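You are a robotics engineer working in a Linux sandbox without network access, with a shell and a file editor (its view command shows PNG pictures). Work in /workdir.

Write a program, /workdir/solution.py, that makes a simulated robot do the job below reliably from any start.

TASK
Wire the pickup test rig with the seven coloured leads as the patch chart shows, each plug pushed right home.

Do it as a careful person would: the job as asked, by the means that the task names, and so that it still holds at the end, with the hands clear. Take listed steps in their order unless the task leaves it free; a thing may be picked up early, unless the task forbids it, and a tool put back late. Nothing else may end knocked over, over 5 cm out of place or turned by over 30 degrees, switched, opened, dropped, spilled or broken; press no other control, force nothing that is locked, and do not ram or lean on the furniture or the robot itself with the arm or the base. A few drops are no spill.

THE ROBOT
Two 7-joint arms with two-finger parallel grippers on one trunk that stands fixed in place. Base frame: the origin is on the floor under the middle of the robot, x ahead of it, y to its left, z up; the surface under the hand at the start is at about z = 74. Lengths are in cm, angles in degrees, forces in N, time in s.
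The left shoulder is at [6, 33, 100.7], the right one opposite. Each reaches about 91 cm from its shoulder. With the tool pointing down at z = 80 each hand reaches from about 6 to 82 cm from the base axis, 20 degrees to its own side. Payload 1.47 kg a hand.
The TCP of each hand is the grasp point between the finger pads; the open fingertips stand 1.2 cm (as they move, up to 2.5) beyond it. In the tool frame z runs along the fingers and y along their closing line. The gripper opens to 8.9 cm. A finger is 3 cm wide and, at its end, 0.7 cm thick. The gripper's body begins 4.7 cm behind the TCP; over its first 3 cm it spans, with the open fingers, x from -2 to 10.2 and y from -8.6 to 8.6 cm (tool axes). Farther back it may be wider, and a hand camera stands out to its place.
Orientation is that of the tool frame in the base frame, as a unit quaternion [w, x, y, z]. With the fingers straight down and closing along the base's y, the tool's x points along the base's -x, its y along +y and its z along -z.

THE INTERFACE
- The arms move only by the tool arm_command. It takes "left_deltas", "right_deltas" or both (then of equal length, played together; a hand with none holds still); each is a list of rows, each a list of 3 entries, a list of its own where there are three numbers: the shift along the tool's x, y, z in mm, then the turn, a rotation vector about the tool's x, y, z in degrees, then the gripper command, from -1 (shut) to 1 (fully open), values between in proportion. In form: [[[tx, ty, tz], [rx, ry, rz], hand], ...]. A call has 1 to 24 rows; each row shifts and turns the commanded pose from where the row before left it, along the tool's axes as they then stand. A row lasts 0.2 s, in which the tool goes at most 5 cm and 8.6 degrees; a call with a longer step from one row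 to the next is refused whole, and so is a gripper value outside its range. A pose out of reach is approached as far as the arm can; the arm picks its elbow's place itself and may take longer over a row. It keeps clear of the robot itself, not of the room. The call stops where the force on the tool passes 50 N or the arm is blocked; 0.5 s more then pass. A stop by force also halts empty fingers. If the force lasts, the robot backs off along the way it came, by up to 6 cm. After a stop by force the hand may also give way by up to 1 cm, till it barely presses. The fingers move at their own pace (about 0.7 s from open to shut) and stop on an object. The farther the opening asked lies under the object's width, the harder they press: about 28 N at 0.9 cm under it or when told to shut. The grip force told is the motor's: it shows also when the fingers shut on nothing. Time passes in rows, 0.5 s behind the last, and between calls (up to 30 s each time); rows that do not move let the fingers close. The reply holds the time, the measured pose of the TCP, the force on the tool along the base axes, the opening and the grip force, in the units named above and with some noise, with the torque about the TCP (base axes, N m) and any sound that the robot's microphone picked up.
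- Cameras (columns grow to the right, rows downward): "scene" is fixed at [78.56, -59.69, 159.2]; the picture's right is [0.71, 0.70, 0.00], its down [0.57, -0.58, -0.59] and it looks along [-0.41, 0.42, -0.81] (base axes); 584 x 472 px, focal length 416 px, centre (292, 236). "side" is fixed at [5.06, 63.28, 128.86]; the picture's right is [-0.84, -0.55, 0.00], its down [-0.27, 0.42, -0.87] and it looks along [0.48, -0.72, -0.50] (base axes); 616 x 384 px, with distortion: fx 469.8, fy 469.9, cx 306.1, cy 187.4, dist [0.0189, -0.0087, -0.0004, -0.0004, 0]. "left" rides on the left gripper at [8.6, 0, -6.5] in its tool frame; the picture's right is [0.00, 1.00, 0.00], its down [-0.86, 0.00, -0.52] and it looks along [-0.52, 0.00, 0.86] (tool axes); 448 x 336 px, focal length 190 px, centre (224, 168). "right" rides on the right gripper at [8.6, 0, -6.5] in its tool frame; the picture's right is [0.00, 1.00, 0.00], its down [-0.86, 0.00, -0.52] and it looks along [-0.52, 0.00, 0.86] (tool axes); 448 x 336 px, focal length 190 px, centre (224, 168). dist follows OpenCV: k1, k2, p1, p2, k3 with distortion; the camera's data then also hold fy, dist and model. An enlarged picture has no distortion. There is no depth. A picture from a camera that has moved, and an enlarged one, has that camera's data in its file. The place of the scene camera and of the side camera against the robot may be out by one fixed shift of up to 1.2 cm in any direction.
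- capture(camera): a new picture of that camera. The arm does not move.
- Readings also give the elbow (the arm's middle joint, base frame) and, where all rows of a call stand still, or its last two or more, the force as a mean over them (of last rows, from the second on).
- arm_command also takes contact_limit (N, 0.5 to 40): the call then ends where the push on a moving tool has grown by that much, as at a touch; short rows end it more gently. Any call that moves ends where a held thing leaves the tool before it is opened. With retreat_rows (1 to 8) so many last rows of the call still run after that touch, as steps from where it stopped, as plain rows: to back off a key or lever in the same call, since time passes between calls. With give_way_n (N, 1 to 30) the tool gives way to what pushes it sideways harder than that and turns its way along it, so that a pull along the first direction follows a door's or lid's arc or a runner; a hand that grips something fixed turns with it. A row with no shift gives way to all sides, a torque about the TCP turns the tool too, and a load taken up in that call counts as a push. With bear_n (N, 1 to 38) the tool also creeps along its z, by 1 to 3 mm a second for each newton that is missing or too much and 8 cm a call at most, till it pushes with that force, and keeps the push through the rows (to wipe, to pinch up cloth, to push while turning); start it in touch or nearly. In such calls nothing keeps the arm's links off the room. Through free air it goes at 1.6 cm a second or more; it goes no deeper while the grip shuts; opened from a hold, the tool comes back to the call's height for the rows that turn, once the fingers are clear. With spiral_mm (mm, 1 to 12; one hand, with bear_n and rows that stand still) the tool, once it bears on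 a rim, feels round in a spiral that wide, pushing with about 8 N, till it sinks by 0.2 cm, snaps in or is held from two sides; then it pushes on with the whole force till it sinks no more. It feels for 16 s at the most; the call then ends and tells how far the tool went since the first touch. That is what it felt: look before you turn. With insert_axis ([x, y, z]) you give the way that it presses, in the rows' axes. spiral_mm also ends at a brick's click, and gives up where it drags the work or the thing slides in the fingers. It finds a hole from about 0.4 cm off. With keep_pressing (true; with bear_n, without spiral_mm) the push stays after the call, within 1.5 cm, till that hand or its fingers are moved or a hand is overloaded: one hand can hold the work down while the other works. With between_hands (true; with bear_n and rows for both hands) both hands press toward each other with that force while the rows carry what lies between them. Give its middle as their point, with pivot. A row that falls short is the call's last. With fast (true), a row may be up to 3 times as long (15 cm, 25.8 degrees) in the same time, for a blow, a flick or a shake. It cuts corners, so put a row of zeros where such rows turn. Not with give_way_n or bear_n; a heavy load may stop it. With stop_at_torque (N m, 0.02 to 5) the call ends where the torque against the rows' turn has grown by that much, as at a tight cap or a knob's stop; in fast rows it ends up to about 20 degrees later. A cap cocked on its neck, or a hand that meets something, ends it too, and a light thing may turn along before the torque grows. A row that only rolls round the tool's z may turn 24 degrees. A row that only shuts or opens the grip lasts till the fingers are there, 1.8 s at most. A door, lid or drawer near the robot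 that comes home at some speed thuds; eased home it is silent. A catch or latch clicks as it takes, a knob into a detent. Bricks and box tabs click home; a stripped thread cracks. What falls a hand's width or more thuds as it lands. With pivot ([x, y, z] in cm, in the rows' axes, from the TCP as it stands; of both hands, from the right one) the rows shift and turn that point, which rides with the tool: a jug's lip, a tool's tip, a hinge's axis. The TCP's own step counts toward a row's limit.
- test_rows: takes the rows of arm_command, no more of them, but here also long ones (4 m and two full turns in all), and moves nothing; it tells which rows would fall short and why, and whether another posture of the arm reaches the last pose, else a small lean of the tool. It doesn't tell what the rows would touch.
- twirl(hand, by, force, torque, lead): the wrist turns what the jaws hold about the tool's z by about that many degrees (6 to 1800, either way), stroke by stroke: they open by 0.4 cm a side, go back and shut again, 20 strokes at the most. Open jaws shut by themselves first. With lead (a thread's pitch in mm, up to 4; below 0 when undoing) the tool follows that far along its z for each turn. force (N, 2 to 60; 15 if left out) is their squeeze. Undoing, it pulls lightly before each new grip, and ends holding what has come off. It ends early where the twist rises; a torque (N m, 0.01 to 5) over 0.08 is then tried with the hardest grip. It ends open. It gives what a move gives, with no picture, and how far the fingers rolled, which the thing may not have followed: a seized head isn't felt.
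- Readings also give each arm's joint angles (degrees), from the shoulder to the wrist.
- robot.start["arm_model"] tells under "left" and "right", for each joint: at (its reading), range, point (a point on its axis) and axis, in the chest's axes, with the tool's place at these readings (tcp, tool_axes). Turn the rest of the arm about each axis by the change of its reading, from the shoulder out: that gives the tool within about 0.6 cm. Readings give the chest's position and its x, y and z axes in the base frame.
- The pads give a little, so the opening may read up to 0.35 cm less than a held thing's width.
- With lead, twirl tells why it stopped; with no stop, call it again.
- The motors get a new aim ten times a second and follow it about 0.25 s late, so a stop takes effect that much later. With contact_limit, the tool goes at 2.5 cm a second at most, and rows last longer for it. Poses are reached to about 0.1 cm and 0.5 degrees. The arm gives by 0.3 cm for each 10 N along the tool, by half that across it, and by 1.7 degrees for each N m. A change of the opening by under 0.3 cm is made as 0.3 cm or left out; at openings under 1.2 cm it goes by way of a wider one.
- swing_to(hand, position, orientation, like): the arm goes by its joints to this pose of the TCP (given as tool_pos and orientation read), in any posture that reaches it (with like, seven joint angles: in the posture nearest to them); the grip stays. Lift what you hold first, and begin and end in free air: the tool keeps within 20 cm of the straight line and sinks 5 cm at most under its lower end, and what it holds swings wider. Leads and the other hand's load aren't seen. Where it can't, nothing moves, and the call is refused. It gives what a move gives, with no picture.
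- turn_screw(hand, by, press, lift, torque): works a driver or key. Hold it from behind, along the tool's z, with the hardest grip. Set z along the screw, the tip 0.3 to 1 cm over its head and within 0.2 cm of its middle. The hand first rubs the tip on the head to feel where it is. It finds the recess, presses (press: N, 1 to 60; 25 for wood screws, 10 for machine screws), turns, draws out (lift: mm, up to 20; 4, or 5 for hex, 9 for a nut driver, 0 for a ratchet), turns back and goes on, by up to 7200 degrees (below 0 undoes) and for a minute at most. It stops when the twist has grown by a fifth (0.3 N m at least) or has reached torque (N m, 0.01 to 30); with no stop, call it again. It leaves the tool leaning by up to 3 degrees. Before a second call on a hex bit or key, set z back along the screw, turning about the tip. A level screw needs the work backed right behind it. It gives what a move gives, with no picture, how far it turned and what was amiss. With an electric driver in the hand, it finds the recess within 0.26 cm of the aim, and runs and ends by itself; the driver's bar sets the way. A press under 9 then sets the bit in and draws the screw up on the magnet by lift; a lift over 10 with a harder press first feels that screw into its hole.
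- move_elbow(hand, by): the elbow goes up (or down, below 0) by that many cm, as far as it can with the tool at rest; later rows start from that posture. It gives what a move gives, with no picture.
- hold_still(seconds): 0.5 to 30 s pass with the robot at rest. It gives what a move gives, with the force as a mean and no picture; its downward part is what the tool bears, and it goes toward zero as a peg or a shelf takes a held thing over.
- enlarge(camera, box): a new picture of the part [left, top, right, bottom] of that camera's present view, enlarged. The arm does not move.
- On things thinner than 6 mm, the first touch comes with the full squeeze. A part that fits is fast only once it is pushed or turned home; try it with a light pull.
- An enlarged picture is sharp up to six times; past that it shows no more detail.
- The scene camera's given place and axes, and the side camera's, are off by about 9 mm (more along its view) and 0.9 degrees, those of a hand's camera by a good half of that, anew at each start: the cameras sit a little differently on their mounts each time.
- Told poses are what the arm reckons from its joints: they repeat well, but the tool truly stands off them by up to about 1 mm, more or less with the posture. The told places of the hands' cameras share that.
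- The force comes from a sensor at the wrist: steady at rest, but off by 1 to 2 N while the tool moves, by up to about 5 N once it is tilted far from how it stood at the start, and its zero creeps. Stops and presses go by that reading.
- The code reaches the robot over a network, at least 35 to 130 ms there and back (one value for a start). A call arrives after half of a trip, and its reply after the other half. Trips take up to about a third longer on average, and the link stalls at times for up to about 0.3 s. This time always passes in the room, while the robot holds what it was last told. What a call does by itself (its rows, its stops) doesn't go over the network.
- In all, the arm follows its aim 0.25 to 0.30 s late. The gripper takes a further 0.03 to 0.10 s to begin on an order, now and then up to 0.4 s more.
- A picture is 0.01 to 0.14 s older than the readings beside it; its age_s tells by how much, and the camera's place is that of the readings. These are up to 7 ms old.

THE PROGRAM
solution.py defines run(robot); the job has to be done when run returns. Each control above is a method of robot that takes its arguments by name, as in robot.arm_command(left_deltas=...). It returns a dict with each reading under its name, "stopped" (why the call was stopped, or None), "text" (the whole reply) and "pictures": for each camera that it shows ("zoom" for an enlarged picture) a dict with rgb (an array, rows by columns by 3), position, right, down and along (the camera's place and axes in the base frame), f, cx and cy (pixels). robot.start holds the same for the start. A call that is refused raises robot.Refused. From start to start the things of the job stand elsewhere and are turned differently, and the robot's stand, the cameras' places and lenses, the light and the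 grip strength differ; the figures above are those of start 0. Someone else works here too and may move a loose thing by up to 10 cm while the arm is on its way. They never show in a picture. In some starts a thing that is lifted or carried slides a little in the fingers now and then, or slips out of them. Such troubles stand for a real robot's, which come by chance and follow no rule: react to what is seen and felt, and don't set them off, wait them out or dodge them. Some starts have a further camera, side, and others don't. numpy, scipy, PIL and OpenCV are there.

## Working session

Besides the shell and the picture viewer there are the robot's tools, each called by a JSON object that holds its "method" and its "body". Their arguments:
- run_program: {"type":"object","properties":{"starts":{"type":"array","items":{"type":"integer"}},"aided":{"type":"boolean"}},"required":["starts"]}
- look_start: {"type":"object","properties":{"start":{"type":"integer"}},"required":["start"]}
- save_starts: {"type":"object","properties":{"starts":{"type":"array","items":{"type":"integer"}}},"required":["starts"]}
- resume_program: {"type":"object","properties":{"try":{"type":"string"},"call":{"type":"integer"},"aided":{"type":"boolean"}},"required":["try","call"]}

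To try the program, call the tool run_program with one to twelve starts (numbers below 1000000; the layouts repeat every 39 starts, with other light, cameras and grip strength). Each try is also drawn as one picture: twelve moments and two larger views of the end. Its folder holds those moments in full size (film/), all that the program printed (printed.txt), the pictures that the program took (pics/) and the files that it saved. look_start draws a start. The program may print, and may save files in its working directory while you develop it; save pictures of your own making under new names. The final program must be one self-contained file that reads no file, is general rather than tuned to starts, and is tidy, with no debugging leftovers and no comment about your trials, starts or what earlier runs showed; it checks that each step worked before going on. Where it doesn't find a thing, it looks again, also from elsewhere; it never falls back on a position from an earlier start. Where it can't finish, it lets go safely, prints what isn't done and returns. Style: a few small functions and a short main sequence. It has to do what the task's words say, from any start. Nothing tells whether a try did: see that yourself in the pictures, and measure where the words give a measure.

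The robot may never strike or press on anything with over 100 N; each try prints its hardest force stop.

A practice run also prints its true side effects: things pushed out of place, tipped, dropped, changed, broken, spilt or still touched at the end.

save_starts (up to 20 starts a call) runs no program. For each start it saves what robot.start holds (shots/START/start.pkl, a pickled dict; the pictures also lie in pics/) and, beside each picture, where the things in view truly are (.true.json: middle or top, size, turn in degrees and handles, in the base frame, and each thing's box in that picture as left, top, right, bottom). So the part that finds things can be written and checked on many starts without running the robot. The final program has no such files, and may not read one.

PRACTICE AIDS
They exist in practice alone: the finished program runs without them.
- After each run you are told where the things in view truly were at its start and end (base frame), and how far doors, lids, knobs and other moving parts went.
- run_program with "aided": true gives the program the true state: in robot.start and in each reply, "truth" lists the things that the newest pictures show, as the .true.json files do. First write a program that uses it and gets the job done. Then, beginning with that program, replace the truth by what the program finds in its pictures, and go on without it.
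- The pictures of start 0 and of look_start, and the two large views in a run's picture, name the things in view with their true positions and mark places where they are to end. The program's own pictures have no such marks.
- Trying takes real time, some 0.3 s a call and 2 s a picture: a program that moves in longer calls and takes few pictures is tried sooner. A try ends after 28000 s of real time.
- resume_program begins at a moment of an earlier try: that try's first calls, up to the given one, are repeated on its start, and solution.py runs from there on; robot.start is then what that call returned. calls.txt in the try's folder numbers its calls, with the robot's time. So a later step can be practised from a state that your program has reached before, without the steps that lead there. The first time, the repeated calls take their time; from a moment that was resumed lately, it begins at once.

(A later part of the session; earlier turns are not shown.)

```bash
cd /workdir; cat src/b_rig.py src/c_plugs.py
```

```text
# ---------------------------------------------------------------- the rig

# Sockets in the rig's frame: the selector's row, then the pickups' row and the meter.
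PITCH, ROW_GAP, RIG_HEIGHT = 5.0, 6.2, 3.83
SOCKETS = {name: (0.0, -PITCH * i, 0.0) for i, name in enumerate(["1", "2", "3", "4", "5", "6", "OUT"])}
SOCKETS.update({name: (ROW_GAP, -PITCH * i, 0.0) for i, name in enumerate("ABCDEF")})
SOCKETS["IN"] = (ROW_GAP, -34.7, 0.0)
SOCKET_PLAN = np.array(list(SOCKETS.values()))
# Its parts as (near, far, right, left, top): selector, board, pickups, meter.
BLOCKS = [(-3.6, 1.7, -32.4, 2.3, 0), (2.9, 16.7, -28.4, 3.3, 0), (9.7, 16.7, -28.4, 3.6, 1.8),
          (2.2, 12.4, -38.0, -31.2, 0)]


class Rig:
    def __init__(self, x, y, z, yaw):
        self.origin, self.yaw, self.axes = np.array([x, y, z]), yaw, turn(UP, yaw)
        self.table = z - RIG_HEIGHT
        self.seated = {}                            # socket: colour of the plug in it

    def at(self, local):
        return self.origin + np.asarray(local, float) @ self.axes.T

    def local(self, points):
        return (points - self.origin) @ self.axes

    def socket(self, name):
        return self.at(SOCKETS[name])

    def clearance(self, points):
        """How far each point is from the rig and the plugs in it."""
        plugs = [(x - 0.6, x + 0.6, y - 0.6, y + 0.6, 3.6) for x, y, _ in map(SOCKETS.get, self.seated)]
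        x, y, z = np.moveaxis(self.local(points), -1, 0)
        return np.min([np.max([near - x, x - far, right - y, y - left, z - top], 0)
                       for near, far, right, left, top in BLOCKS + plugs], 0)


def ring_scores(view, points, cell):
    """How much darker each point is than a socket's ring about it: all round, and on average."""
    image = view.sample(view.rgb[..., 2].astype(np.float32), points)
    n = int(0.7 / cell)
    dx, dy = np.mgrid[-n:n + 1, -n:n + 1] * cell
    radius, angle = np.hypot(dx, dy), np.arctan2(dy, dx)
    ring = (radius > 0.42) & (radius < 0.62)
    masks = [radius < 0.22] + [ring & (np.cos(angle - k * np.pi / 4) > 0.9) for k in range(8)]
    hole, *sectors = [cv2.filter2D(image, -1, (m / m.sum()).astype(np.float32)) for m in masks]
    mean = np.mean(sectors, 0)
    return (np.min(sectors, 0) - hole) / (mean + 10), mean - hole


def spot_rig(view, top):
    """The rig whose sockets best match the rings in a wide view, or None."""
    cell = 0.1
    points = grid(np.r_[view.position[:2] + [8, 0], top], (30, 45), cell)
    score = ndimage.maximum_filter(np.clip(ring_scores(view, points, cell)[0], 0, 0.3), 7)[::2, ::2]
    points, best = points[::2, ::2], (0, None)
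    for yaw in np.arange(-15, 15.1, 1):
        offsets = np.round((SOCKET_PLAN @ turn(UP, yaw).T)[:, :2] / (2 * cell)).astype(int)
        total = cv2.blur(sum(np.roll(score, -o, (0, 1)) for o in offsets) / len(offsets), (3, 3))
        at = np.unravel_index(total.argmax(), total.shape)
        if total[at] > best[0]:
            best = (total[at], Rig(*points[at], yaw))
    return best[1] if best[0] > 0.12 else None


def find_ring(view, expected, reach):
    """The middle of the socket that shows within reach of where it is expected, or None."""
    cell = 0.04
    points = grid(expected, reach + 0.8, cell)
    pixels = view.project(points[[0, 0, -1, -1], [0, -1, 0, -1]])
    score, contrast = (s[20:-20, 20:-20] for s in ring_scores(view, points, cell))
    a, b = np.unravel_index(score.argmax(), score.shape)
    if score[a, b] < 0.2 or pixels.min() < 0 or np.any(pixels > view.rgb.shape[1::-1]):
        return None
    near = np.hypot(*(np.indices(score.shape) - np.reshape([a, b], (2, 1, 1)))) * cell < 0.25
    weight = np.maximum(contrast - 0.7 * contrast[a, b], 0) * near
    return np.tensordot(weight, points[20:-20, 20:-20], 2) / weight.sum()


def socket_pixels(view, rig, reach):
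    """(index, pixel) of each socket that shows and keeps its place among the others."""
    places = rig.at(SOCKET_PLAN)
    rings = [(i, ring) for i, ring in enumerate(find_ring(view, place, reach) for place in places) if ring is not None]
    usual = np.median([ring - places[i] for i, ring in rings] or [0], 0)
    return [(i, view.project(ring)) for i, ring in rings if np.linalg.norm(ring - places[i] - usual) < 0.5 + reach / 4]


def fit_mount(views, rig):
    """The camera's mounting error and the rig's pose that explain several views of the sockets."""
    x = np.r_[np.zeros(6), rig.origin, rig.yaw]
    for reach in (1.6, 0.4):
        seen = [(v.picture, socket_pixels(View(v.picture, x[:6]), Rig(*x[6:]), reach)) for v in views]
        seen = [(picture, *map(np.array, zip(*found))) for picture, found in seen if len(found) >= 6]
        if len(seen) < 4:
            raise Setback("too few views of the sockets")

        def misfit(x):
            places = Rig(*x[6:]).at(SOCKET_PLAN)
            errors = [View(picture, x[:6]).project(places[index]) - pixels for picture, index, pixels in seen]
            own = [(e - 0.88 * e.mean(0)).ravel() for e in errors]      # the arm's own error shifts a whole view
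            return 4 * np.concatenate(own + [0.7 * x[:6], [4 * (x[8] - WORK_HEIGHT - RIG_HEIGHT)]])

        x = least_squares(misfit, x, loss="soft_l1").x
    if np.median(np.abs(misfit(x))) > 3:
        raise Setback("the views of the sockets disagree")
    return x[:6], Rig(*x[6:])


# ---------------------------------------------------------------- finding plugs

# A plug along its axis, from the middle of its barrel.
BARREL, RADIUS, TIP, RELIEF = 1.3, 0.69, 4.3, -2.3
# Each lead's colour over the bench's: logarithms of the ratios in red, green and blue.
SHADES = {"red": (-0.01, -0.65, -0.49), "blue": (-0.85, -0.41, 0.26), "yellow": (0.15, 0.15, -0.8),
          "green": (-0.77, -0.05, -0.23), "white": (0.16, 0.29, 0.51), "orange": (0.17, -0.16, -0.5),
          "purple": (-0.33, -0.59, 0.24)}
Plug = namedtuple("Plug", "centre axis")


def ramp(x, low, high):
    return np.clip((x - low) / (high - low), 0, 1)


def split_light(logs):
    light = np.mean(logs, -1, keepdims=True)
    return logs - light, light


def log_image(rgb):
    return np.log(cv2.GaussianBlur(rgb.astype(np.float32), (0, 0), 0.7) + 8)


def over_bench(rgb, tint):
    """A picture's hue and lightness against the bench's, whose hue is about tint."""
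    hue, light = split_light(log_image(rgb))
    for _ in range(2):
        bench = np.linalg.norm(hue - tint, axis=2) < 0.08
        if bench.mean() > 0.03:
            tint = np.median(hue[bench], 0)
    light = light[..., 0]
    usual = np.percentile(light[bench] if bench.mean() > 0.03 else light, 60)
    weight = (bench & (np.abs(light - usual) < 0.35)).astype(np.float32)
    level = ((cv2.blur(light * weight, (61, 61)) + 0.05 * usual) / (cv2.blur(weight, (61, 61)) + 0.05))
    return hue - tint, light - level


def likeness(hue, light, colour, bounce):
    """From 0 to 1, how much each pixel has this colour when that much of its light comes off the bench."""
    own, white = (split_light(np.array(SHADES[name]))[0] for name in (colour, "white"))
    wanted = own - bounce * white * (colour != "white")
    along = hue @ wanted / (wanted @ wanted)
    across = np.linalg.norm(hue - along[..., None] * wanted, axis=2) / np.linalg.norm(wanted)
    pure = ramp(across / np.maximum(along, 0.6), 0.5, 0.27)
    if colour == "white":                           # told from grey by its lightness
        return pure * ramp(along, 0.14, 0.34) * ramp(light - 0.65 * along, -0.95, -0.7)
    grey = max(white @ wanted / (wanted @ wanted), 0)
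    return pure * ramp(along, 0.2 + 0.8 * grey, 0.7 + 0.3 * grey) * ramp(light, -2.2, -1.85)


def plug_maps(view, colour, standing=False):
    """Per pixel: is it the barrel's colour, is it black, is it anything but bench, may it be the barrel."""
    hue, light = over_bench(view.rgb, view.tint)
    barrel = np.max([likeness(hue, light, colour, bounce) for bounce in ((0, 1) if standing else (0,))], 0)
    black = ramp(light, -0.3, -0.8) * (1 - barrel)
    thing = ramp(np.linalg.norm(hue, axis=2) + 0.3 * np.abs(light), 0.08, 0.2)
    maybe = barrel
    if standing and colour == "white":              # its side takes on the bench's hue
        strength = np.linalg.norm(hue, axis=2)
        maybe = np.maximum(barrel, ramp(strength - 0.4 * light, 0.03, 0.1) * ramp(strength, 0.35, 0.2) * ramp(light, -1.1, -0.8))
    return np.dstack([barrel, black, thing, maybe]).astype(np.float32)


ALONG, ACROSS = np.mgrid[-3.1:5:0.14, -1.12:1.13:0.14]


def plug_misfit(view, maps, plug):
    """What a view shows about a plug less what it should: barrel, cord, strain relief and pin."""
    ray = unit(plug.centre - view.position)
    side = np.cross(plug.axis, ray)
    sine = max(np.linalg.norm(side), 0.2)
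    seen = view.sample(maps, plug.centre + ALONG[..., None] * plug.axis + ACROSS[..., None] * side / sine)
    cap = np.sqrt(np.maximum(RADIUS ** 2 - ACROSS ** 2, 0)) * (plug.axis @ ray) / sine
    ends = np.where(ALONG * cap < 0, np.where(np.abs(ACROSS) > 0.35, np.abs(cap), 0), np.abs(cap))

    def inside(distance):
        return ramp(distance, -0.15, 0.15)

    barrel = inside(RADIUS - np.abs(ACROSS)) * inside(BARREL + ends - np.abs(ALONG))
    relief = inside(0.3 - np.abs(ACROSS)) * inside(-BARREL - ends - 0.1 - ALONG) * inside(ALONG - RELIEF - 0.1)
    pin = inside(0.32 - np.abs(ACROSS)) * inside(TIP - ALONG)
    near_pin = (ALONG > BARREL + ends + 0.2) & (np.abs(ACROSS) < 0.7)
    cord = (ALONG < RELIEF - 0.3) & (np.abs(ACROSS) < 0.2)
    telling = (np.abs(ALONG) < 2.3) * (1 - 0.7 * near_pin * pin) + 0.7 * (cord | (ALONG >= 2.3) & (pin == 0) & near_pin)
    lead = barrel + cord
    return ((seen[..., 0] * (1 - lead) + (seen[..., 3] - 1) * lead) * telling, (seen[..., 1] - 1) * relief * 1.4,
            (seen[..., 2] - pin) * near_pin * 0.5 * (1 - abs(plug.axis[2])))   # an upright pin mirrors the bench


def plug_cost(sights, plug):
    return np.mean([sum(np.sum(m ** 2) for m in plug_misfit(*sight, plug)) for sight in sights]) / 183


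def fit_plug(sights, guess, slides, swings):
    """The pose that best explains the views, shifted from guess along slides and with its axis bent along swings."""
    def posed(x):
        bend = x[len(slides):] @ swings / 3
        return Plug(guess.centre + x[:len(slides)] @ slides + bend * BARREL / 2, unit(guess.axis + bend))

    def misfit(x):
        return np.concatenate([m.ravel() for sight in sights for m in plug_misfit(*sight, posed(x))] + [x])

    x = np.zeros(len(slides) + len(swings))
    for _ in range(12):
        jac = np.stack([(misfit(x + d) - misfit(x - d)) / 0.1 for d in 0.05 * np.eye(len(x))], 1)
        change = np.linalg.lstsq(jac, -misfit(x), rcond=None)[0]
        x += min((change * k for k in (0.5, 1, 2, 4)), key=lambda c: np.sum(misfit(x + c) ** 2))
        if np.abs(change).max() < 0.005:
            break
    return posed(x)


def find_plugs(views, colour, centre, half, heights, hanging=False):
    """The plugs of a colour that the views agree on, the best match first."""
    sights = [(view, plug_maps(view, colour, hanging)) for view in views]
    layers, scores = np.stack([grid(np.r_[centre[:2], z], half, 0.25) for z in heights]), []
    for view, maps in sights:
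        size = 0.35 * view.f / np.linalg.norm(view.position - centre)
        blob = cv2.GaussianBlur(maps[..., 0], (0, 0), size) - cv2.GaussianBlur(maps[..., 0], (0, 0), 4 * size)
        scores.append([view.sample(blob, layer) for layer in layers])
    rises = (-1.7, -4) if hanging else (0, -0.6, -1.7)
    axes = [unit(heading(a) + UP * rise) for rise in rises for a in range(0, 360, 20)] + [-UP]
    found = []
    for at in peaks(np.mean(scores, 0), 9, 0.28)[:8]:
        guess = min((Plug(layers[at], axis) for axis in axes), key=lambda p: plug_cost(sights, p))
        if plug_cost(sights, guess) < 0.8:
            swings = frame(guess.axis, np.array([0.1, 0.2, 1]))[:, :2].T
            found.append(fit_plug(sights, guess, np.eye(3), swings))
            if not hanging:
                found.append(fit_plug(sights, Plug(found[-1].centre, -found[-1].axis), np.eye(3), swings))
    found, plugs = sorted(((plug_cost(sights, plug), plug) for plug in found), key=lambda f: f[0]), []
    for cost, plug in found:
        if cost < min(0.28, found[0][0] + 0.1) and all(np.linalg.norm(plug.centre - other.centre) > 1.2 for other in plugs):
            plugs.append(plug)
            LOG('   found', colour, round(cost, 2), plug.centre, plug.axis)
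    if hanging and found and not plugs: LOG('   best only', round(found[0][0], 2))
    return plugs
```

```bash
cd /workdir; cat src/c_chart.py src/d_hold.py src/e_work.py
```

```text
# ---------------------------------------------------------------- the chart

# On the sheet, from the middle of its foot: the dot of each socket, and the panels as (left, right, low, high, shade).
DOTS = {name: (4.53 * i - 17, height) for names, height in ((list("123456") + ["OUT"], 8), ("ABCDEF", 19))
        for i, name in enumerate(names)} | {"IN": (16.85, 8)}
PANELS = [(-19.4, 8.3, 17.9, 26, (-0.13, -0.32, -0.67)), (-19.5, 12.8, 3.5, 9.7, (-0.38, -0.31, -0.25)),
          (14.1, 19.7, 3.2, 14.7, (-0.78, -0.52, -0.33))]


def spot_dots(view, rig):
    """The likeliest places of the dots on the sheet that leans behind the rig."""
    u, v = np.mgrid[-20.5:20.5:0.25, 2:27:0.25]
    template = sum(((u > left) & (u < right) & (v > low) & (v < high))[..., None] * np.float32(shade)
                   for left, right, low, high, shade in PANELS)
    image = log_image(view.rgb)
    image -= np.median(image, (0, 1))
    plane, found = np.moveaxis(np.mgrid[-38:38:0.25, 1:28:0.25], 0, -1), []
    for x, yaw in product(np.arange(17, 36, 0.5), np.arange(-20, 21, 2)):
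        foot, axes = rig.at([x, -17, -RIG_HEIGHT]), np.array([[0, -1, 0], [0.5, 0, 0.866]]) @ turn(UP, rig.yaw + yaw).T
        scores = cv2.matchTemplate(view.sample(image, foot + plane @ axes), template, cv2.TM_CCOEFF_NORMED)
        _, score, _, at = cv2.minMaxLoc(scores)
        found.append((score, foot + (plane[at[::-1]] - [u.min(), v.min()] + list(DOTS.values())) @ axes))
    return [dots for score, dots in sorted(found, key=lambda f: -f[0])[:30] if score > 0.35]


def chart_wiring(view, rig):
    """(colour, selector's socket, other socket) for each lead, or None if the view leaves doubt."""
    image, shades, names = log_image(view.rgb), np.array(list(SHADES.values())), list(DOTS)
    for dots in spot_dots(view, rig):
        seen = view.sample(image, dots[None])[0]
        misses = np.linalg.norm((seen - seen.mean(0))[:, None] - (shades - shades.mean(0)), axis=2).reshape(2, 7, 7)
        near, far = (list(linear_sum_assignment(row)[1]) for row in misses)
        if max(misses[0, range(7), near].max(), misses[1, range(7), far].max()) < 0.45:
            LOG('   chart', rig.local(dots[3]), misses[0, range(7), near].max().round(2), misses[1, range(7), far].max().round(2))
            return [(list(SHADES)[colour], names[near.index(colour)], names[7 + i]) for i, colour in enumerate(far)]
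    return None


def read_chart(hand, rig):
    for x, y, distance, slant in [(26, -17, 42, 0.6), (20, -17, 40, 0.5), (32, -17, 46, 0.7), (26, -25, 42, 0.8), (26, -9, 42, 0.8)]:
        view = hand.look_from(rig.at([x, y, 2]), distance, (slant, 0), 1.4, (0, 20, -20))
        wiring = view and chart_wiring(view, rig)
        if wiring:
            return wiring
    raise Setback("the chart cannot be read")


# ---------------------------------------------------------------- holds

GAP, SKIN = 2.7, 0.4                                # the opening before a grasp; the fingertips' rounding
FIRM = Plug(np.array([1.05, 0, 1.95]), np.array([0.6428, 0, 0.766]))      # the hold that can push a plug home
LANE = -9.5                                         # the free strip before the selector, in the rig's frame
Grasp = namedtuple("Grasp", "cost plug held pose")


def gripper_outline():
    """Points SKIN inside the gripper and its camera, in the tool frame."""
    zs, thick, wide = np.array([(-22, 4.2, 4.6), (-14, 4, 4.8), (-9, 3.2, 5), (-4.7, 2.3, 6.1), (-2, 0, GAP / 2 + 1.7),
                                (1.2, 0, GAP / 2 + 1.1), (2.1, 0, GAP / 2 + 0.3)]).T
    points = [(x, y, z) for x, z in [(8, -6.4), (10, -7.5), (11.6, -9.5), (9, -12), (-6.6, -9.4), (-6.6, -14)]
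              for y in (-1.6, 0, 1.6)]
    for z, i, j in product(np.r_[-22:-8:2, -7.7:1.5:1, 2.1], (-1, 0, 1), (-1, 1)):
        points.append((i * 1.15, j * np.interp(z, zs, wide), z))
        if z < -4:
            points.append((i * np.interp(z, zs, thick), j * 3, z))
    return np.array(points)


OUTLINE = gripper_outline()


def hold(angle, depth):
    """Where a plug lies in the tool frame when the fingertips meet its barrel at this angle and depth."""
    axis = np.array([np.sin(np.radians(angle)), 0, np.cos(np.radians(angle))])
    return Plug(2.1 * UP + 0.15 * axis - (1.15 * abs(axis[2]) - depth) * frame(axis, -UP)[:, 0], axis)


def holding(held, plug, back):
    """The tool pose that puts the held plug at this place, with the gripper on the side back."""
    axes = frame(plug.axis, back) @ frame(held.axis, -UP).T
    return plug.centre - axes @ held.centre, axes


def room(rig, pose):
    """How far the gripper at a pose stays off the table and off the rig."""
    points = pose[0] + OUTLINE @ pose[1].T
    return points[:, 2].min() - rig.table - SKIN, rig.clearance(points).min() - SKIN


class Clutter:
    """What else stands or lies on the table about a place."""
    CELL, HALF = 0.25, 24

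    def __init__(self, rig, views, centre):
        self.centre = np.r_[centre[:2], rig.table + 0.4]
        points = grid(self.centre, self.HALF, self.CELL)
        maps = [(view, np.dstack([1 - plug_maps(view, "red")[..., 2], np.ones(view.rgb.shape[:2], np.float32)])) for view in views]
        layers = []
        for height in (0, 2.5, 5, 7.5):
            bench, seen = np.moveaxis([view.sample(image, points + height * UP) for view, image in maps], -1, 0)
            layers.append((1 - bench.max(0)) * (seen.sum(0) > 1.5))
        self.covered, disc = layers[0], cv2.getStructuringElement(cv2.MORPH_ELLIPSE, (9, 9))
        open_table = (rig.clearance(points) > 5) & (rig.local(points)[..., 0] > LANE - 3)
        bulky = np.any([ndimage.binary_opening((layer > 0.5) & open_table, disc) for layer in layers], 0)
        bulky[0, 0] = True
        self.distance = (ndimage.distance_transform_edt(~bulky) - ndimage.distance_transform_edt(bulky)) * self.CELL

    def value(self, plan, points):
        cells = ((points - self.centre)[:, :2] + self.HALF) / self.CELL
        return ndimage.map_coordinates(plan, cells.T, order=1, mode="nearest")

    def cost(self, pose):
        """Grows as the gripper nears bulky things or its fingertips come down on something."""
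        points = pose[0] + OUTLINE @ pose[1].T
        height = points[:, 2] - self.centre[2]
        nearest = np.min(self.value(self.distance, points) + 0.4 * np.maximum(height - 13, 0))
        low = height < 1
        return 2 * max(2.5 - nearest, 0) + (3 * self.value(self.covered, points[low]).mean() if low.any() else 0)


def grasps(rig, clutter, plugs, tried):
    """The clear ways to take one of the plugs, the best first; poses that were tried come later."""
    found = []
    for plug, angle, roll in product(plugs, (90, 70, 110, 50, 130), range(-180, 180, 20)):
        back = turn(plug.axis, roll) @ frame(plug.axis, UP + [1e-3, 0, 0])[:, 0]
        for depth in (0.8, 0.5, 0.2):
            held = hold(angle, depth)
            pose = holding(held, plug, back)
            table, boxes = np.minimum(room(rig, pose), room(rig, shifted(pose, -3 * pose[1][:, 2])))
            if table > 0 and boxes > 0.2:
                cost = (clutter.cost(pose) + (abs(roll) / 60) ** 2 * (1.2 + plug.axis[2]) + 2 * (1 + pose[1][2, 2])
                        + max(1 - boxes, 0) - depth)
                cost += 1.5 * sum(np.linalg.norm(pose[0] - earlier[0]) < 1.5 and pose[1][:, 2] @ earlier[1][:, 2] > 0.92 for earlier in tried)
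                found.append(Grasp(cost, plug, held, pose))
                break
    return sorted(found, key=lambda grasp: grasp.cost)


def upright(rig, socket, height):
    """A plug standing over a socket, its tip so high above the rim."""
    return Plug(rig.socket(socket) + UP * (height + TIP), -UP)


def leans(rig, socket, held):
    """The sides to which the gripper can lean over a socket, the best first."""
    wanted = (120, 135, 105, 150) if SOCKETS[socket][0] == 0 else (-90, -75, -105, -60, -120)
    home = upright(rig, socket, BARREL - TIP)
    sides = [rig.axes @ heading(angle) for angle in wanted]
    return [side for side in sides if room(rig, holding(held, home, side))[1] > -0.1]


# ---------------------------------------------------------------- the bench

HANG = 33                                           # a level plug so high over the table has the other's tip on it
LOOKOUTS = [(-5, 14), (12, 16), (-5, -42), (10, -48), (-9, -5), (-9, -25), (8, -5), (8, -25), (3, 30), (3, -62)]


class Bench:
    """The two hands, the rig, and where each lead was last seen."""

    def __init__(self, robot):
        self.hands = self.left, self.right = Hand(robot, "left"), Hand(robot, "right")
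        self.left.other, self.right.other = self.right, self.left
        self.rig, self.busy, self.places, self.tried = None, None, {}, []
        self.left.park()
        self.right.park()

    def use(self, hand):
        """Give the bench to this hand, or to none; the hand that had it is parked."""
        if self.busy not in (hand, None):
            self.busy.park()
        self.busy = hand
        return hand

    def hands_for(self, place):
        return (self.left, self.right) if self.rig.local(place)[1] > 3 else (self.right, self.left)


def find_rig(bench):
    hand = bench.use(bench.right)
    for x, y, distance in [(47, -5, 46), (45, -18, 40), (45, 10, 40), (55, -5, 40), (35, -5, 40)]:
        view = hand.look_from(np.array([x, y, WORK_HEIGHT + RIG_HEIGHT]), distance, (0.1, 0), 1.3)
        rig = view and spot_rig(view, WORK_HEIGHT + RIG_HEIGHT)
        if rig:
            return rig
    raise Setback("the rig is not in sight")


def calibrate(bench, hand, rig):
    """Learn from the sockets how the hand's camera sits and tints; return the rig as this hand sees it."""
    side, middle, hand.mount = bench.use(hand).side, rig.at([3, -17, 0]), np.zeros(6)
    stations = [(32, 0, 0.15, 0), (28, -50, 0, -0.15), (36, 0, 0.4, 0), (28, 35, 0.1, -0.3), (30, -25, 0.05, -0.5),
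                (33, 25, 0.45, 0.3), (33, -30, 0.5, -0.4), (34, 15, -0.2, 0), (31, 0, 0.2, 0.45), (34, 0, 0.7, 0)]
    views = (hand.look_from(middle, distance, (x, y * side), 1.6, (azimuth * side, 0)) for distance, azimuth, x, y in stations)
    views = list(islice((view for view in views if view and len(socket_pixels(view, rig, 1.6)) >= 7), 5))
    hand.mount, rig = fit_mount(views, rig)
    strip = grid(rig.at([LANE, -15, -RIG_HEIGHT]), (3, 12), 0.5)
    colours = np.vstack([View(view.picture, hand.mount).sample(view.rgb, strip).reshape(-1, 3) for view in views])
    hand.tint = np.median(split_light(np.log(colours[colours.min(1) > 30] + 8.0))[0], 0)
    return rig


def settled(rig, plug):
    """The plug, laid flat on the table if it nearly is."""
    if plug.centre[2] < rig.table + RADIUS + 0.35 and abs(plug.axis[2]) < 0.22:
        return Plug(np.r_[plug.centre[:2], rig.table + RADIUS], unit(plug.axis * [1, 1, 0]))
    return plug


def views_of(bench, place, distance, zoom):
    """Views of a place from three sides, none from behind the rig."""
    ahead = max(0.1, (bench.rig.local(place)[0] - 12) / distance)
    slants = [(ahead, -0.45), (ahead, 0.45), (ahead + 0.4, 0), (3 * ahead - 0.6, 0)]
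    for hand in bench.hands_for(place):
        bench.use(hand).open_to(FULL_OPENING)
        views = list(islice(filter(None, (hand.look_from(place, distance, slant, zoom) for slant in slants)), 3))
        if len(views) >= 2:
            return views
    return []


def loose_plugs(bench, views, colour, place, half):
    rig = bench.rig
    plugs = find_plugs(views, colour, place, half, rig.table + np.arange(RADIUS, 10, 0.5)) if views else []
    return [settled(rig, plug) for plug in plugs if -17 < rig.local(plug.centre)[0] < 32 and not any(
        np.linalg.norm(plug.centre - upright(rig, socket, HOME).centre) < 1.5 for socket in rig.seated)][:2]


def locate(bench, colour):
    """The loose plugs of a lead and the clutter about them: where it was last seen, or else anywhere."""
    rig = bench.rig
    lookouts = [rig.at([x, y, -RIG_HEIGHT]) for x, y in LOOKOUTS]
    while True:
        if colour in bench.places:
            place = bench.places.pop(colour)
            views = views_of(bench, place, 33, 2.0)
            plugs = loose_plugs(bench, views, colour, place, 13)
            if plugs:
                bench.places[colour] = np.mean([plug.centre for plug in plugs], 0)
                return plugs, Clutter(rig, views, bench.places[colour])
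        if not lookouts:
            raise Setback(f"the {colour} lead is not in sight")
        place = lookouts.pop(0)
        views = views_of(bench, place, 38, 1.7)
        for other in [colour] + [c for c in SHADES if c not in bench.places and c not in rig.seated.values() and c != colour]:
            plugs = loose_plugs(bench, views, other, place, 16)
            if plugs:
                bench.places[other] = np.mean([plug.centre for plug in plugs], 0)
```

```bash
cd /workdir; cat src/e_take.py src/f_plug.py
```

```text
# ---------------------------------------------------------------- taking a lead into both hands

def refit(hand, colour, plug, zoom, slides, swings):
    """The plug as a close look shows it, or None if it isn't there."""
    view = hand.look(plug.centre + plug.axis, zoom)
    sights = [(view, plug_maps(view, colour, plug.axis[2] < -0.7))]
    found = fit_plug(sights, plug, np.array(slides), np.reshape(swings, (-1, 3)))
    LOG('   refit', round(plug_cost(sights, found), 2), (found.centre - plug.centre) @ frame(plug.axis, hand.pose[1][:, 0]), (found.axis - plug.axis) @ frame(plug.axis, hand.pose[1][:, 0]))
    return found if plug_cost(sights, found) < 0.5 else None


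def holds_barrel(hand):
    return hand.loaded and abs(hand.read("finger_gap") - 2 * RADIUS) < 0.25


def ready(hand):
    return hand.deep and holds_barrel(hand)


def grip(hand, colour, held, deep):
    hand.open_to(0)
    hand.held, hand.deep = held, deep
    if not holds_barrel(hand):
        hand.open_to(GAP)
        raise Setback(f"the {hand.name} hand missed the {colour} plug")


def standoff(pose, distance):
    return shifted(pose, -distance * pose[1][:, 2])


def let_go(hand):
    """Open, back away along the fingers and rise; a cord that catches on them is worked loose."""
    clear = standoff(hand.pose, 10)
    gaps = [GAP, 6.5, 2.2, 8, 3.5, 6, 2.2, 8]
    hand.open_to(gaps.pop(0))
    for goal in (clear, shifted(clear, 7 * UP)):
        start = hand.pose
        while hand.feel(goal, 5, step=0.3) and gaps:
            LOG('   caught', hand.name, hand.read('force'), (hand.pose[0] - start[0]) @ hand.pose[1], hand.reading['stopped'][:30])
            back = start[0] - hand.pose[0]
            hand.play(hand.rows([shifted(hand.pose, back / max(np.linalg.norm(back), 1))], step=0.5))
            hand.open_to(gaps.pop(0))


def in_lane(rig, hand, aside, height):
    """A place over the lane straight before the robot, so far toward the hand's side."""
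    return rig.at([LANE, rig.local(rig.origin * [1, 0, 1])[1] + aside * hand.side, height - RIG_HEIGHT])


def presenting(hand, place):
    """The tool pose that holds a plug upright at a place, the gripper leaning to its own side."""
    return holding(FIRM, Plug(place, -UP), heading(90 * hand.side))


def take(hand, colour, grasp, route):
    """Come down gently over a lying plug, look at it once more, and grasp it."""
    (*way, near), roll = route
    hand.open_to(GAP + 1)
    hand.follow(way, roll)
    if hand.feel(near, 8, step=0.5):
        raise Setback(f"something stands in the way to the {colour} plug")
    hand.follow([near])
    axis, sight = grasp.plug.axis, unit(grasp.plug.centre - hand.pose[0] - hand.pose[1] @ LENS)
    plane = frame(UP if axis[2] == 0 else sight, axis)[:, :2].T
    plug = refit(hand, colour, grasp.plug, 3, plane, plane[1:])
    if not plug:
        raise Setback(f"the {colour} plug has moved")
    hand.open_to(GAP)
    pose = holding(grasp.held, plug, -grasp.pose[1][:, 2])
    if hand.feel(standoff(pose, 1.5), 8, step=0.5):
        raise Setback(f"something stands in the way to the {colour} plug")
    hand.follow([standoff(pose, 1.5)])
    if hand.feel(pose, 4):
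        hand.follow([shifted(hand.pose, 0.12 * UP)])
    grip(hand, colour, grasp.held, False)


def pick_up(bench, colour):
    """Lift a lead by one plug and carry it round the rig to the lane."""
    rig = bench.rig
    plugs, clutter = locate(bench, colour)
    bench.use(None)
    for grasp, hand in product(grasps(rig, clutter, plugs, bench.tried)[:12], bench.hands_for(plugs[0].centre)):
        y = rig.local(grasp.plug.centre)[1]
        corner = rig.at([LANE, max(y, 12) if y > 3 else min(y, -45) if y < -37 else y, HANG + 4 - RIG_HEIGHT])
        places = np.r_[grasp.pose[0][:2], corner[2]], corner
        way = [shifted(grasp.pose, 8 * UP)] + [hand.hovering(place, facing(grasp.pose[1])) for place in places]
        route = hand.route(standoff(grasp.pose, 6), [grasp.pose] + way)
        if route:
            LOG(' pick', hand.name, round(grasp.cost, 1), rig.local(grasp.plug.centre), grasp.plug.axis, grasp.held.axis, grasp.pose[1][:, 2])
            bench.tried.append(grasp.pose)
            take(bench.use(hand), colour, grasp, route)
            hand.follow(way, step=2.5)
            return hand
    raise Setback(f"no hand can take the {colour} lead")


def dangle(rig, holder):
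    """Let the lead hang still from this hand alone: its free plug is set on the table and slowly lifted off."""
    other, length = holder.other, HANG - np.interp(holder.held.axis[2], (-1, 0, 1), (-2.5, 0, 4.5))
    high, low = (holder.hovering(in_lane(rig, holder, 3, length + lift), 90 * holder.side) for lift in (2, -2.5))
    if other.loaded:
        other.follow([presenting(other, in_lane(rig, other, 8, 16))], step=2.5)
    else:
        holder.rise(high[0][2])
    route = holder.route(high)
    if not route:
        raise Setback(f"the {holder.name} hand cannot bring the lead to the lane")
    holder.follow(*route, step=2.5)
    if other.loaded:
        other.follow([presenting(other, in_lane(rig, other, 3, 8))], step=2.5)
    holder.follow([low], step=1)
    other.open_to(FULL_OPENING)
    holder.play(holder.rest(4))
    holder.follow([high], step=0.25)


def hanging_plugs(hand, colour, place):
    """The plugs that hang near a place, seen from three sides; or from two, if the third view is spoilt."""
    sides = [angle * hand.side for angle in (90, 130, 50)]
    views = list(filter(None, (hand.look_from(place, 26, -1.1 * heading(side), 2.8, (side,)) for side in sides)))
    for some in [*combinations(views, 3), *combinations(views, 2)]:
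        plugs = find_plugs(some, colour, place, 7, place[2] + np.arange(-4, 5, 0.5), True)
        if plugs:
            return [plug for plug in plugs if plug.axis[2] < -0.7]
    return []


def catch(rig, hand, colour):
    """Take the hanging plug deep between the fingers."""
    place = in_lane(rig, hand, 2.5, TIP + 2)
    for plug, lean in product(hanging_plugs(hand, colour, place), (90, 110, 130, 150)):
        back = heading(lean * hand.side)
        pose = holding(FIRM, plug, back)
        way = [shifted(pose, 5 * back), pose]
        if min(room(rig, way[0]) + room(rig, pose)) > 1.2 and hand.reaches(way):
            LOG(' hangs', hand.name, plug.centre - place, plug.axis, lean)
            hand.open_to(GAP + 1.5)
            hand.follow(way[:1])
            hand.follow(way[1:], step=1)
            position, axes = hand.pose
            grip(hand, colour, Plug((plug.centre - position) @ axes * [1, 0, 1], unit(plug.axis @ axes * [1, 0, 1])), True)
            TRUTH(hand, 'shut', hand.held)
            return
    raise Setback(f"the {colour} plug does not hang free")


def take_both_ends(bench, colour):
    """Get one plug of the lead deep into each hand."""
    for _ in range(4):
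        if all(map(ready, bench.hands)):
            return
        holder = max(bench.hands, key=lambda hand: (ready(hand), hand.loaded))
        if not holder.loaded:
            holder = pick_up(bench, colour)
        dangle(bench.rig, holder)
        catch(bench.rig, holder.other, colour)
    raise Setback(f"the {colour} plugs do not stay in the hands")


# ---------------------------------------------------------------- plugging

HOME, ALOFT = BARREL - TIP, 13                      # heights of a plug's tip over the rim


def carry(bench, left, right):
    """Move both plugs at once to these places, so that the lead stays slack between them."""
    moves = [(hand, presenting(hand, place)) for hand, place in zip(bench.hands, (left, right))]
    count = max(len(hand.rows([goal], step=2.5)) for hand, goal in moves)
    stopped = bench.left.play(*(hand.rows(waypoints(hand.pose, goal, count=count)) + hand.rest(2) for hand, goal in moves))
    if stopped or max(np.linalg.norm(hand.pose[0] - goal[0]) for hand, goal in moves) > 2:
        raise Setback(f"the hands did not get there: {stopped or 'out of reach'}")


def gather(bench):
    """Bring the two held plugs side by side, high over the lane."""
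    carry(bench, *(in_lane(bench.rig, hand, 6, RIG_HEIGHT + TIP + ALOFT) for hand in bench.hands))


def tip_of(hand):
    return hand.plug.centre + TIP * hand.plug.axis


def check_hold(hand, colour):
    """Look how far the plug has slid between the pads."""
    TRUTH(hand, 'check', hand.held)
    plug = holds_barrel(hand) and refit(hand, colour, hand.plug, 2.6, [hand.plug.axis], [])
    if plug:
        hand.held = Plug((plug.centre - hand.pose[0]) @ hand.pose[1], hand.held.axis)
        hand.deep = (hand.held.centre - FIRM.centre) @ FIRM.axis < 0.8


def sight_rim(rig, hand, socket, side):
    """The socket's mouth as this arm reckons it, from two heights on the way down."""
    expected, sights = rig.socket(socket), []
    for height in (10, 3):
        hand.follow([holding(hand.held, upright(rig, socket, height), side)], step=2)
        view = hand.look(expected, 4)
        ring = find_ring(view, expected, 0.6)
        if ring is not None:
            sights.append((ring, (view.position - ring) / (view.position - ring)[2]))
    if not sights:
        LOG('   ring unseen')
        return expected
    (ring, ray), (apart, spread) = sights[-1], np.subtract(sights[0], sights[-1])
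    LOG('   ring', len(sights), (ring - expected) @ frame(UP, side), (-(apart @ spread) / (spread @ spread + 0.04)).round(2), apart @ frame(UP, side))
    return ring - ray * (apart @ spread) / (spread @ spread + 0.04)


def likeliest_spot(expected, dabs):
    """Where the socket most likely is: a dab on its mouth goes deeper than one beside it, and one in its middle enters."""
    spots = grid(expected, (0.9, 0.5), 0.03).reshape(-1, 3)
    doubt = np.sum(((spots - expected)[:, :2] / [0.25, 0.14]) ** 2, 1)
    if dabs:
        apart = np.linalg.norm((spots[:, None] - dabs)[..., :2], axis=2)
        levels = np.array(dabs)[:, 2] + 0.3 * ramp(apart, 0.35, 0.05)
        misfit = (levels - np.median(levels, 1, keepdims=True)) / 0.1
        doubt += np.sum(2 * np.log1p(misfit ** 2) + 5 * ramp(apart, 0.2, 0.08), 1)
    return spots[doubt.argmin()]


def feel_for_socket(hand, rim, side):
    """Dab the plug's tip about the rim until it sinks in; return whether it did."""
    axes, dabs = frame(UP, side), []
    for _ in range(12):
        spot = rim + axes @ likeliest_spot(np.mean(hand.misses[-3:], 0), dabs)
        touching = holding(hand.held, Plug(spot + TIP * UP, -UP), side)
        hand.follow([shifted(hand.pose, UP * max(0, touching[0][2] + 0.3 - hand.pose[0][2])), shifted(touching, 0.45 * UP)], step=1)
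        hand.feel(shifted(touching, -1.3 * UP), 6, step=0.15)
        dabs.append((tip_of(hand) - rim) @ axes)
        if dabs[-1][2] < -0.85:
            hand.misses.append(dabs[-1] * [1, 1, 0])
            LOG('   probes', len(dabs), str(np.round(dabs, 2).tolist()).replace(', ', ','))
            return True
    LOG('   probes none', str(np.round(dabs, 2).tolist()).replace(', ', ','))
    return False


def push(hand, forces):
    """Push a plug down its socket, giving way sideways so that it does not bind; return whether it snapped home."""
    way, hand.sounds = dict(insert_axis=(-UP @ hand.pose[1]).tolist(), give_way_n=1.5), ""
    for force in forces:
        z = hand.pose[0][2]
        hand.play(hand.rest(10), bear_n=force, **way)
        LOG('   push', force, round(hand.pose[0][2] - z, 2), hand.read('force'), hand.read('finger_gap'), hand.sounds)
        if "snap" in hand.sounds:
            break
    hand.play(hand.rest(8), bear_n=2, **way)
    return "snap" in hand.sounds


def press_shoulder(hand, top):
    """Pinch a plug that stands in its socket by the strain relief and push on its barrel; return whether it snapped."""
    for lift in (0.7, 1.2, 1.7):
        hand.open_to(GAP - 0.5)
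        pinch = top + lift * UP - hand.pose[1] @ [1.0, 0, 2.1], hand.pose[1]
        hand.follow([shifted(hand.pose, UP * (pinch[0] - hand.pose[0])[2]), pinch], step=1)
        hand.open_to(0)
        if hand.read("finger_gap") < 1.0:
            return push(hand, (16, 22, 28))
    return False


def pull_out(rig, hand, colour, socket, side):
    """Take a plug that stands in its socket deep between the fingers, and draw it out."""
    pose = holding(FIRM, upright(rig, socket, HOME + 0.1), side)
    hand.open_to(GAP)
    hand.follow([standoff(pose, 3)], step=2)
    hand.feel(pose, 6, step=0.4)
    grip(hand, colour, FIRM, True)
    rig.seated.pop(socket, None)
    for _ in range(4):
        hand.play(hand.rows([shifted(hand.pose, 0.5 * UP)], step=0.2) + hand.rest(2))
        LOG('   pull', hand.read('force'), hand.read('finger_gap'), hand.reading.get('heard'))
    hand.follow([shifted(hand.pose, 3 * UP)], step=0.5)
    TRUTH(hand, 'pulled', hand.held)


def sweep(rig, hand, socket, side):
    """Stir the plug's pin round the socket, to move the cords off it."""
    low = holding(hand.held, upright(rig, socket, 0.35), side)
    hand.follow([shifted(low, min(2.5, angle / 100) * heading(angle)) for angle in range(0, 600, 40)] + [low], step=1)


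def lean_for(rig, hand, socket):
    """The side to which the gripper leans over a socket."""
    for side in leans(rig, socket, FIRM):
        if hand.reaches([holding(FIRM, upright(rig, socket, height), side) for height in (10, HOME - 0.3)]):
            return side
    raise Setback(f"the {hand.name} hand cannot reach socket {socket}")


def drive_home(hand, colour, rim):
    """Push an entered plug till it snaps, by its shoulder if it slides in the fingers; return whether it did."""
    if push(hand, (15, 19, 23, 27)):
        return True
    check_hold(hand, colour)
    LOG('   stuck', tip_of(hand)[2] - rim[2])
    at_spring = HOME + 0.65 < tip_of(hand)[2] - rim[2] < -1.5      # any deeper, and it is a cord that stops it
    return at_spring and press_shoulder(hand, hand.plug.centre + BARREL * UP)


def plug_in(bench, hand, colour, socket):
    """Bring the held plug over its socket, put it in, push it home and let go."""
    rig = bench.rig
    side = lean_for(rig, hand, socket)
    for attempt in range(4):
        if attempt % 2 == 0:
            rim = sight_rim(rig, hand, socket, side)
        check_hold(hand, colour)
        if not ready(hand):
            break
        if attempt:
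            sweep(rig, hand, socket, side)
        if feel_for_socket(hand, rim, side) and drive_home(hand, colour, rim):
            LOG('   tip', hand.name, socket, round(bearing(side)), (tip_of(hand) - rim) @ frame(UP, side), hand.read('joint angles').round())
            rig.seated[socket] = colour
            let_go(hand)
            hand.park()
            return
        LOG('   retry', hand.look(rim + UP, 2.5) and '')
        SNAP(bench)
        if not holds_barrel(hand):
            pull_out(rig, hand, colour, socket, side)
        hand.follow([shifted(hand.pose, UP * (rim[2] + 1 - tip_of(hand)[2]))], step=0.4)
    hand.deep = False
    raise Setback(f"the {colour} plug does not go into socket {socket}")


def unplug(bench, hand, colour, socket):
    """Take a lead's seated end out again, to get at its other end."""
    side = lean_for(bench.rig, hand, socket)
    route = hand.route(holding(FIRM, upright(bench.rig, socket, 6), side))
    if not route:
        raise Setback(f"the {hand.name} hand cannot reach socket {socket}")
    hand.follow(*route)
    pull_out(bench.rig, hand, colour, socket, side)
    regroup(bench, colour)


def connect(bench, colour, near, far):
    """Plug one lead in: the right hand's end into the far socket, then the left hand's into the near one."""
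    rig = bench.rig
    bench.use(None)
    if near in rig.seated:
        unplug(bench, bench.left, colour, near)
    elif far in rig.seated and not ready(bench.left):
        unplug(bench, bench.right, colour, far)
    if far not in rig.seated:
        take_both_ends(bench, colour)
        gather(bench)
        carry(bench, rig.at([-6, SOCKETS[far][1] + 7, TIP + ALOFT]), upright(rig, far, ALOFT).centre)
        plug_in(bench, bench.right, colour, far)
    plug_in(bench, bench.left, colour, near)
    bench.busy = None


def lay_down(bench):
    """Put what the hands hold on the lane before them, and let go of it."""
    rig = bench.rig
    for hand in sorted(bench.hands, key=lambda hand: -hand.pose[0][2]):
        if hand.loaded:
            _, y, z = rig.local(hand.pose[0])
            hand.play(hand.rows([(rig.at([LANE, y, height]), hand.pose[1]) for height in (max(z, 12), 4)], step=2))
    for hand in bench.hands:
        hand.open_to(GAP)


def regroup(bench, colour, afresh=False):
    """After a setback: hands that still have the lead keep it, unless all is begun afresh; the others get out of the way."""
    for hand in bench.hands:
        if hand.command == -1:
            bench.places[colour] = bench.rig.at([LANE / 2, bench.rig.local(hand.pose[0])[1], -RIG_HEIGHT])
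    bench.busy = None
    if afresh:
        lay_down(bench)
    for hand in bench.hands:
        if not hand.loaded:
            let_go(hand)
            hand.park()
    if all(hand.loaded for hand in bench.hands):
        for hand in bench.hands:
            hand.rise(bench.rig.origin[2] + TIP + ALOFT)
        gather(bench)
```

```bash
cd /workdir; cat src/y_debug.py src/z_main.py src/z_r1.py; cat w/off.py; ls w | head -150
```

```text
np.set_printoptions(precision=2, suppress=True, linewidth=200)
import os
LOGF = []
def LOG(*a):
    with open('log.txt', 'a') as f:
        print(*a, file=f)
def TRUTH(hand, tag, held, world=False):
    if 'truth' not in hand.reading: return
    t = hand.robot.capture(camera=hand.name).get('truth')
    t = t if isinstance(t, list) else t['things']
    P, A = hand.pose
    c, want = held if world else (P + A @ held.centre, A @ held.axis)
    for x in t:
        if 'plug' in x['name'] and np.linalg.norm(np.array(x['centre']) - c) < 3:
            LOG('   TRUTH', tag, x['centre'], x.get('yaw'), x.get('tilt'), 'off', (np.array(x['centre']) - c - want) @ frame(want, -A[:, 2]),
                'want tilt', round(np.degrees(np.arccos(-want[2])), 1), 'bearing', round(bearing(want)), 'gap', hand.read('finger_gap'))
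import pickle
def SAVE(bench, **more):
    hands = {h.name: {k: v for k, v in vars(h).items() if k not in ('robot', 'other', 'reading')} for h in (bench.left, bench.right)}
    for h in hands.values(): h['held'] = h['held'] and tuple(h['held'])
    t = bench.right.robot.hold_still(seconds=0.5)['t']
    LOG('SAVED', t)
    pickle.dump(dict(hands=hands, rig=vars(bench.rig), places=bench.places, cam=CAM, more=more), open(f'state_{t:.1f}.pkl', 'wb'))
def LOAD(robot, path):
    d = pickle.load(open(path, 'rb')); CAM.update(d['cam'])
    bench = Bench.__new__(Bench); bench.hands = bench.left, bench.right = Hand(robot, 'left'), Hand(robot, 'right')
    bench.left.other, bench.right.other = bench.right, bench.left
    for h in (bench.left, bench.right):
        vars(h).update(d['hands'][h.name]); h.held = h.held and Plug(*h.held)
    bench.rig = Rig(0, 0, 0, 0); vars(bench.rig).update(d['rig']); bench.places, bench.busy, bench.tried = d['places'], None, []
    return bench, d['more']
CAM = {}
def SNAP(bench, cam='scene', w=120):
    robot = bench.right.robot
    c = CAM.setdefault(cam, robot.start.get('pictures', {}).get(cam))
    d = bench.rig.at([-3, -15, 10]) - c['position']
    u = np.array([c['cx'] + c['f'] * (d @ c['right']) / (d @ c['along']), c['cy'] + c['f'] * (d @ c['down']) / (d @ c['along'])])
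    H, W = c['rgb'].shape[:2]; h = w * H / W
    u = np.clip(u, [w, h], [W - w, H - h])
    robot.enlarge(camera=cam, box=[u[0] - w, u[1] - h, u[0] + w, u[1] + h])

import time
class Watch:
    """Dev watchdog: ends the try after so much real time or so many calls."""
    def __init__(self, robot, seconds=2700, calls=2400):
        self._r, self._end, self._left = robot, time.time() + seconds, calls
    def __getattr__(self, name):
        a = getattr(self._r, name)
        if name not in ('start', 'Refused'):
            self._left -= 1
            if self._left < 0 or time.time() > self._end:
                LOG('WATCHDOG', self._left)
                raise RuntimeError('watchdog')
        return a


# ---------------------------------------------------------------- the job

def survey(bench):
    """Find the rig, calibrate both hands' cameras on it, and return the chart's wiring; or None."""
    for _ in range(3):
        try:
            rig = find_rig(bench)
            calibrate(bench, bench.left, rig)
            bench.rig = calibrate(bench, bench.right, rig)
            return read_chart(bench.right, bench.rig)
        except Setback as setback:
            print(f"Looking again: {setback}.")
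            LOG('SETBACK', setback)
    return None


def unwired(rig, wiring):
    return [lead for lead in wiring if not all(socket in rig.seated for socket in lead[1:])]


def wire(bench, lead):
    """Plug a lead in, trying again after each setback; the hands end empty."""
    LOG('==', *lead, time.strftime('%H:%M:%S'))
    SAVE(bench)
    for attempt in range(7):
        try:
            if attempt:
                regroup(bench, lead[0], afresh=attempt % 3 == 0)
            if attempt < 6 and unwired(bench.rig, [lead]):
                connect(bench, *lead)
            SNAP(bench)
            return
        except Setback as setback:
            print(f"Setback: {setback}.")
            LOG('SETBACK', setback, [h.read('joint angles').round() for h in bench.hands], [h.read('finger_gap') for h in bench.hands])
            SNAP(bench)


def is_empty(rig, views, socket):
    """Whether a view shows the socket's open mouth, or none shows a barrel standing on it."""
    mouth, barrel = grid(rig.socket(socket), 0.96, 0.04), grid(upright(rig, socket, HOME).centre, 0.3, 0.1)
    return (any(ring_scores(view, mouth, 0.04)[0][20:-20, 20:-20].max() > 0.55 for view in views)
            or all(view.sample(plug_maps(view, rig.seated[socket], True)[..., 0], barrel).mean() < 0.15 for view in views))


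def inspect(bench):
    """Look at the plugged sockets again, and strike off those whose plug has come out."""
    rig = bench.rig
    for middle in (-7.5, -27.5):
        views = views_of(bench, rig.at([3, middle, 1]), 33, 2.0)
        for socket in [socket for socket in rig.seated if abs(SOCKETS[socket][1] - middle) < 10]:
            if views and is_empty(rig, views, socket):
                LOG('   EMPTY', socket)
                bench.places[rig.seated.pop(socket)] = rig.socket(socket)


def run(robot):
    robot = Watch(robot)
    bench = Bench(robot)
    wiring = survey(bench)
    if not wiring:
        print("Not done: no lead is plugged in, as the rig or its chart could not be made out.")
    else:
        LOG(bench.rig.origin, bench.right.tint, bench.left.tint)
        for _ in range(2):
            if unwired(bench.rig, wiring):
                for lead in unwired(bench.rig, wiring):
                    wire(bench, lead)
                inspect(bench)
        for colour, near, far in unwired(bench.rig, wiring):
            print(f"Not done: the {colour} lead does not join {near} and {far}.")
        LOG('END', len(bench.rig.seated), bench.right.reading['t'])
    bench.use(None)

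def once(name, value):
    real = globals()[name]
    def fake(*a):
        globals()[name] = real
        return value
    globals()[name] = fake

def run(robot):
    robot = Watch(robot)
    bench, _ = LOAD(robot, '/workdir/runs/039_start44/state_901.4.pkl')
    for h in bench.hands:
        h.command, h.deep, h.held = -1, True, Plug(FIRM.centre, unit(turn([0, 1, 0], -5) @ FIRM.axis))
    bench.right.held = FIRM
    once('sight_rim', bench.rig.socket('E') + [0.02, 0.12, 0]); once('feel_for_socket', True); once('push', False); once('check_hold', None)
    plug_in(bench, bench.right, 'white', 'E')
    SNAP(bench)
# offline access to a run's pictures
import sys,glob,json,os
import numpy as np
for f in 'a_core b_rig c_plugs c_chart d_hold e_work e_take f_plug'.split(): exec(open(f'/workdir/src/{f}.py').read())
np.set_printoptions(precision=2,suppress=True,linewidth=200)
LOG=print
class Run:
    def __init__(s,name):
        s.d=sorted(glob.glob('/workdir/runs/*'))[-1] if name=='-' else sorted(glob.glob(f'/workdir/runs/{name}*'))[0]
        s.files={int(os.path.basename(f).split('_')[0]):f for f in glob.glob(s.d+'/pics/*.png') if '/000_' not in f}
        s.ids=sorted(s.files)
        import pickle
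        d=pickle.load(open(sorted(glob.glob(s.d+'/state_*.pkl'))[0],'rb'))
        s.mount={h:v['mount'] for h,v in d['hands'].items()};s.tint={h:v['tint'] for h,v in d['hands'].items()}
        s.rig=Rig(*d['rig']['origin'],d['rig']['yaw'])
    def pic(s,i):
        j=json.load(open(s.files[i][:-3]+'json'));j={k:np.array(v) if isinstance(v,list) else v for k,v in j.items()}
        j['rgb']=cv2.imread(s.files[i])[...,::-1].copy();return j
    def view(s,i,h='right'): return View(s.pic(i),s.mount[h],s.tint[h])
base.py
build.sh
c_plugs_old.py
cal0.py
cal1.py
cal2.py
ch0.py
ch1.py
ch2.py
col.py
col2.py
ed.py
fk.py
geo.py
hang.pkl
hang.py
hang2.pkl
hang3.pkl
hold.pkl
hold2.pkl
kin.py
l50.txt
l63.txt
l64.txt
lg.sh
m.png
m1.png
m2.png
mi.py
mk_hang.py
mk_hold.py
mont.py
mr.py
ms.py
o.txt
off.py
rigs.pkl
rigs.py
rng.py
t2.py
t3.py
t4.py
t5.py
t6.py
t7.py
t8.py
t9.py
t_c.py
t_find.py
t_hang.py
t_hang2.py
t_hang3.py
t_hang4.py
t_hang5.py
t_hang6.py
t_hang7.py
t_hold.py
t_insp.py
test.sh
tips.txt
```

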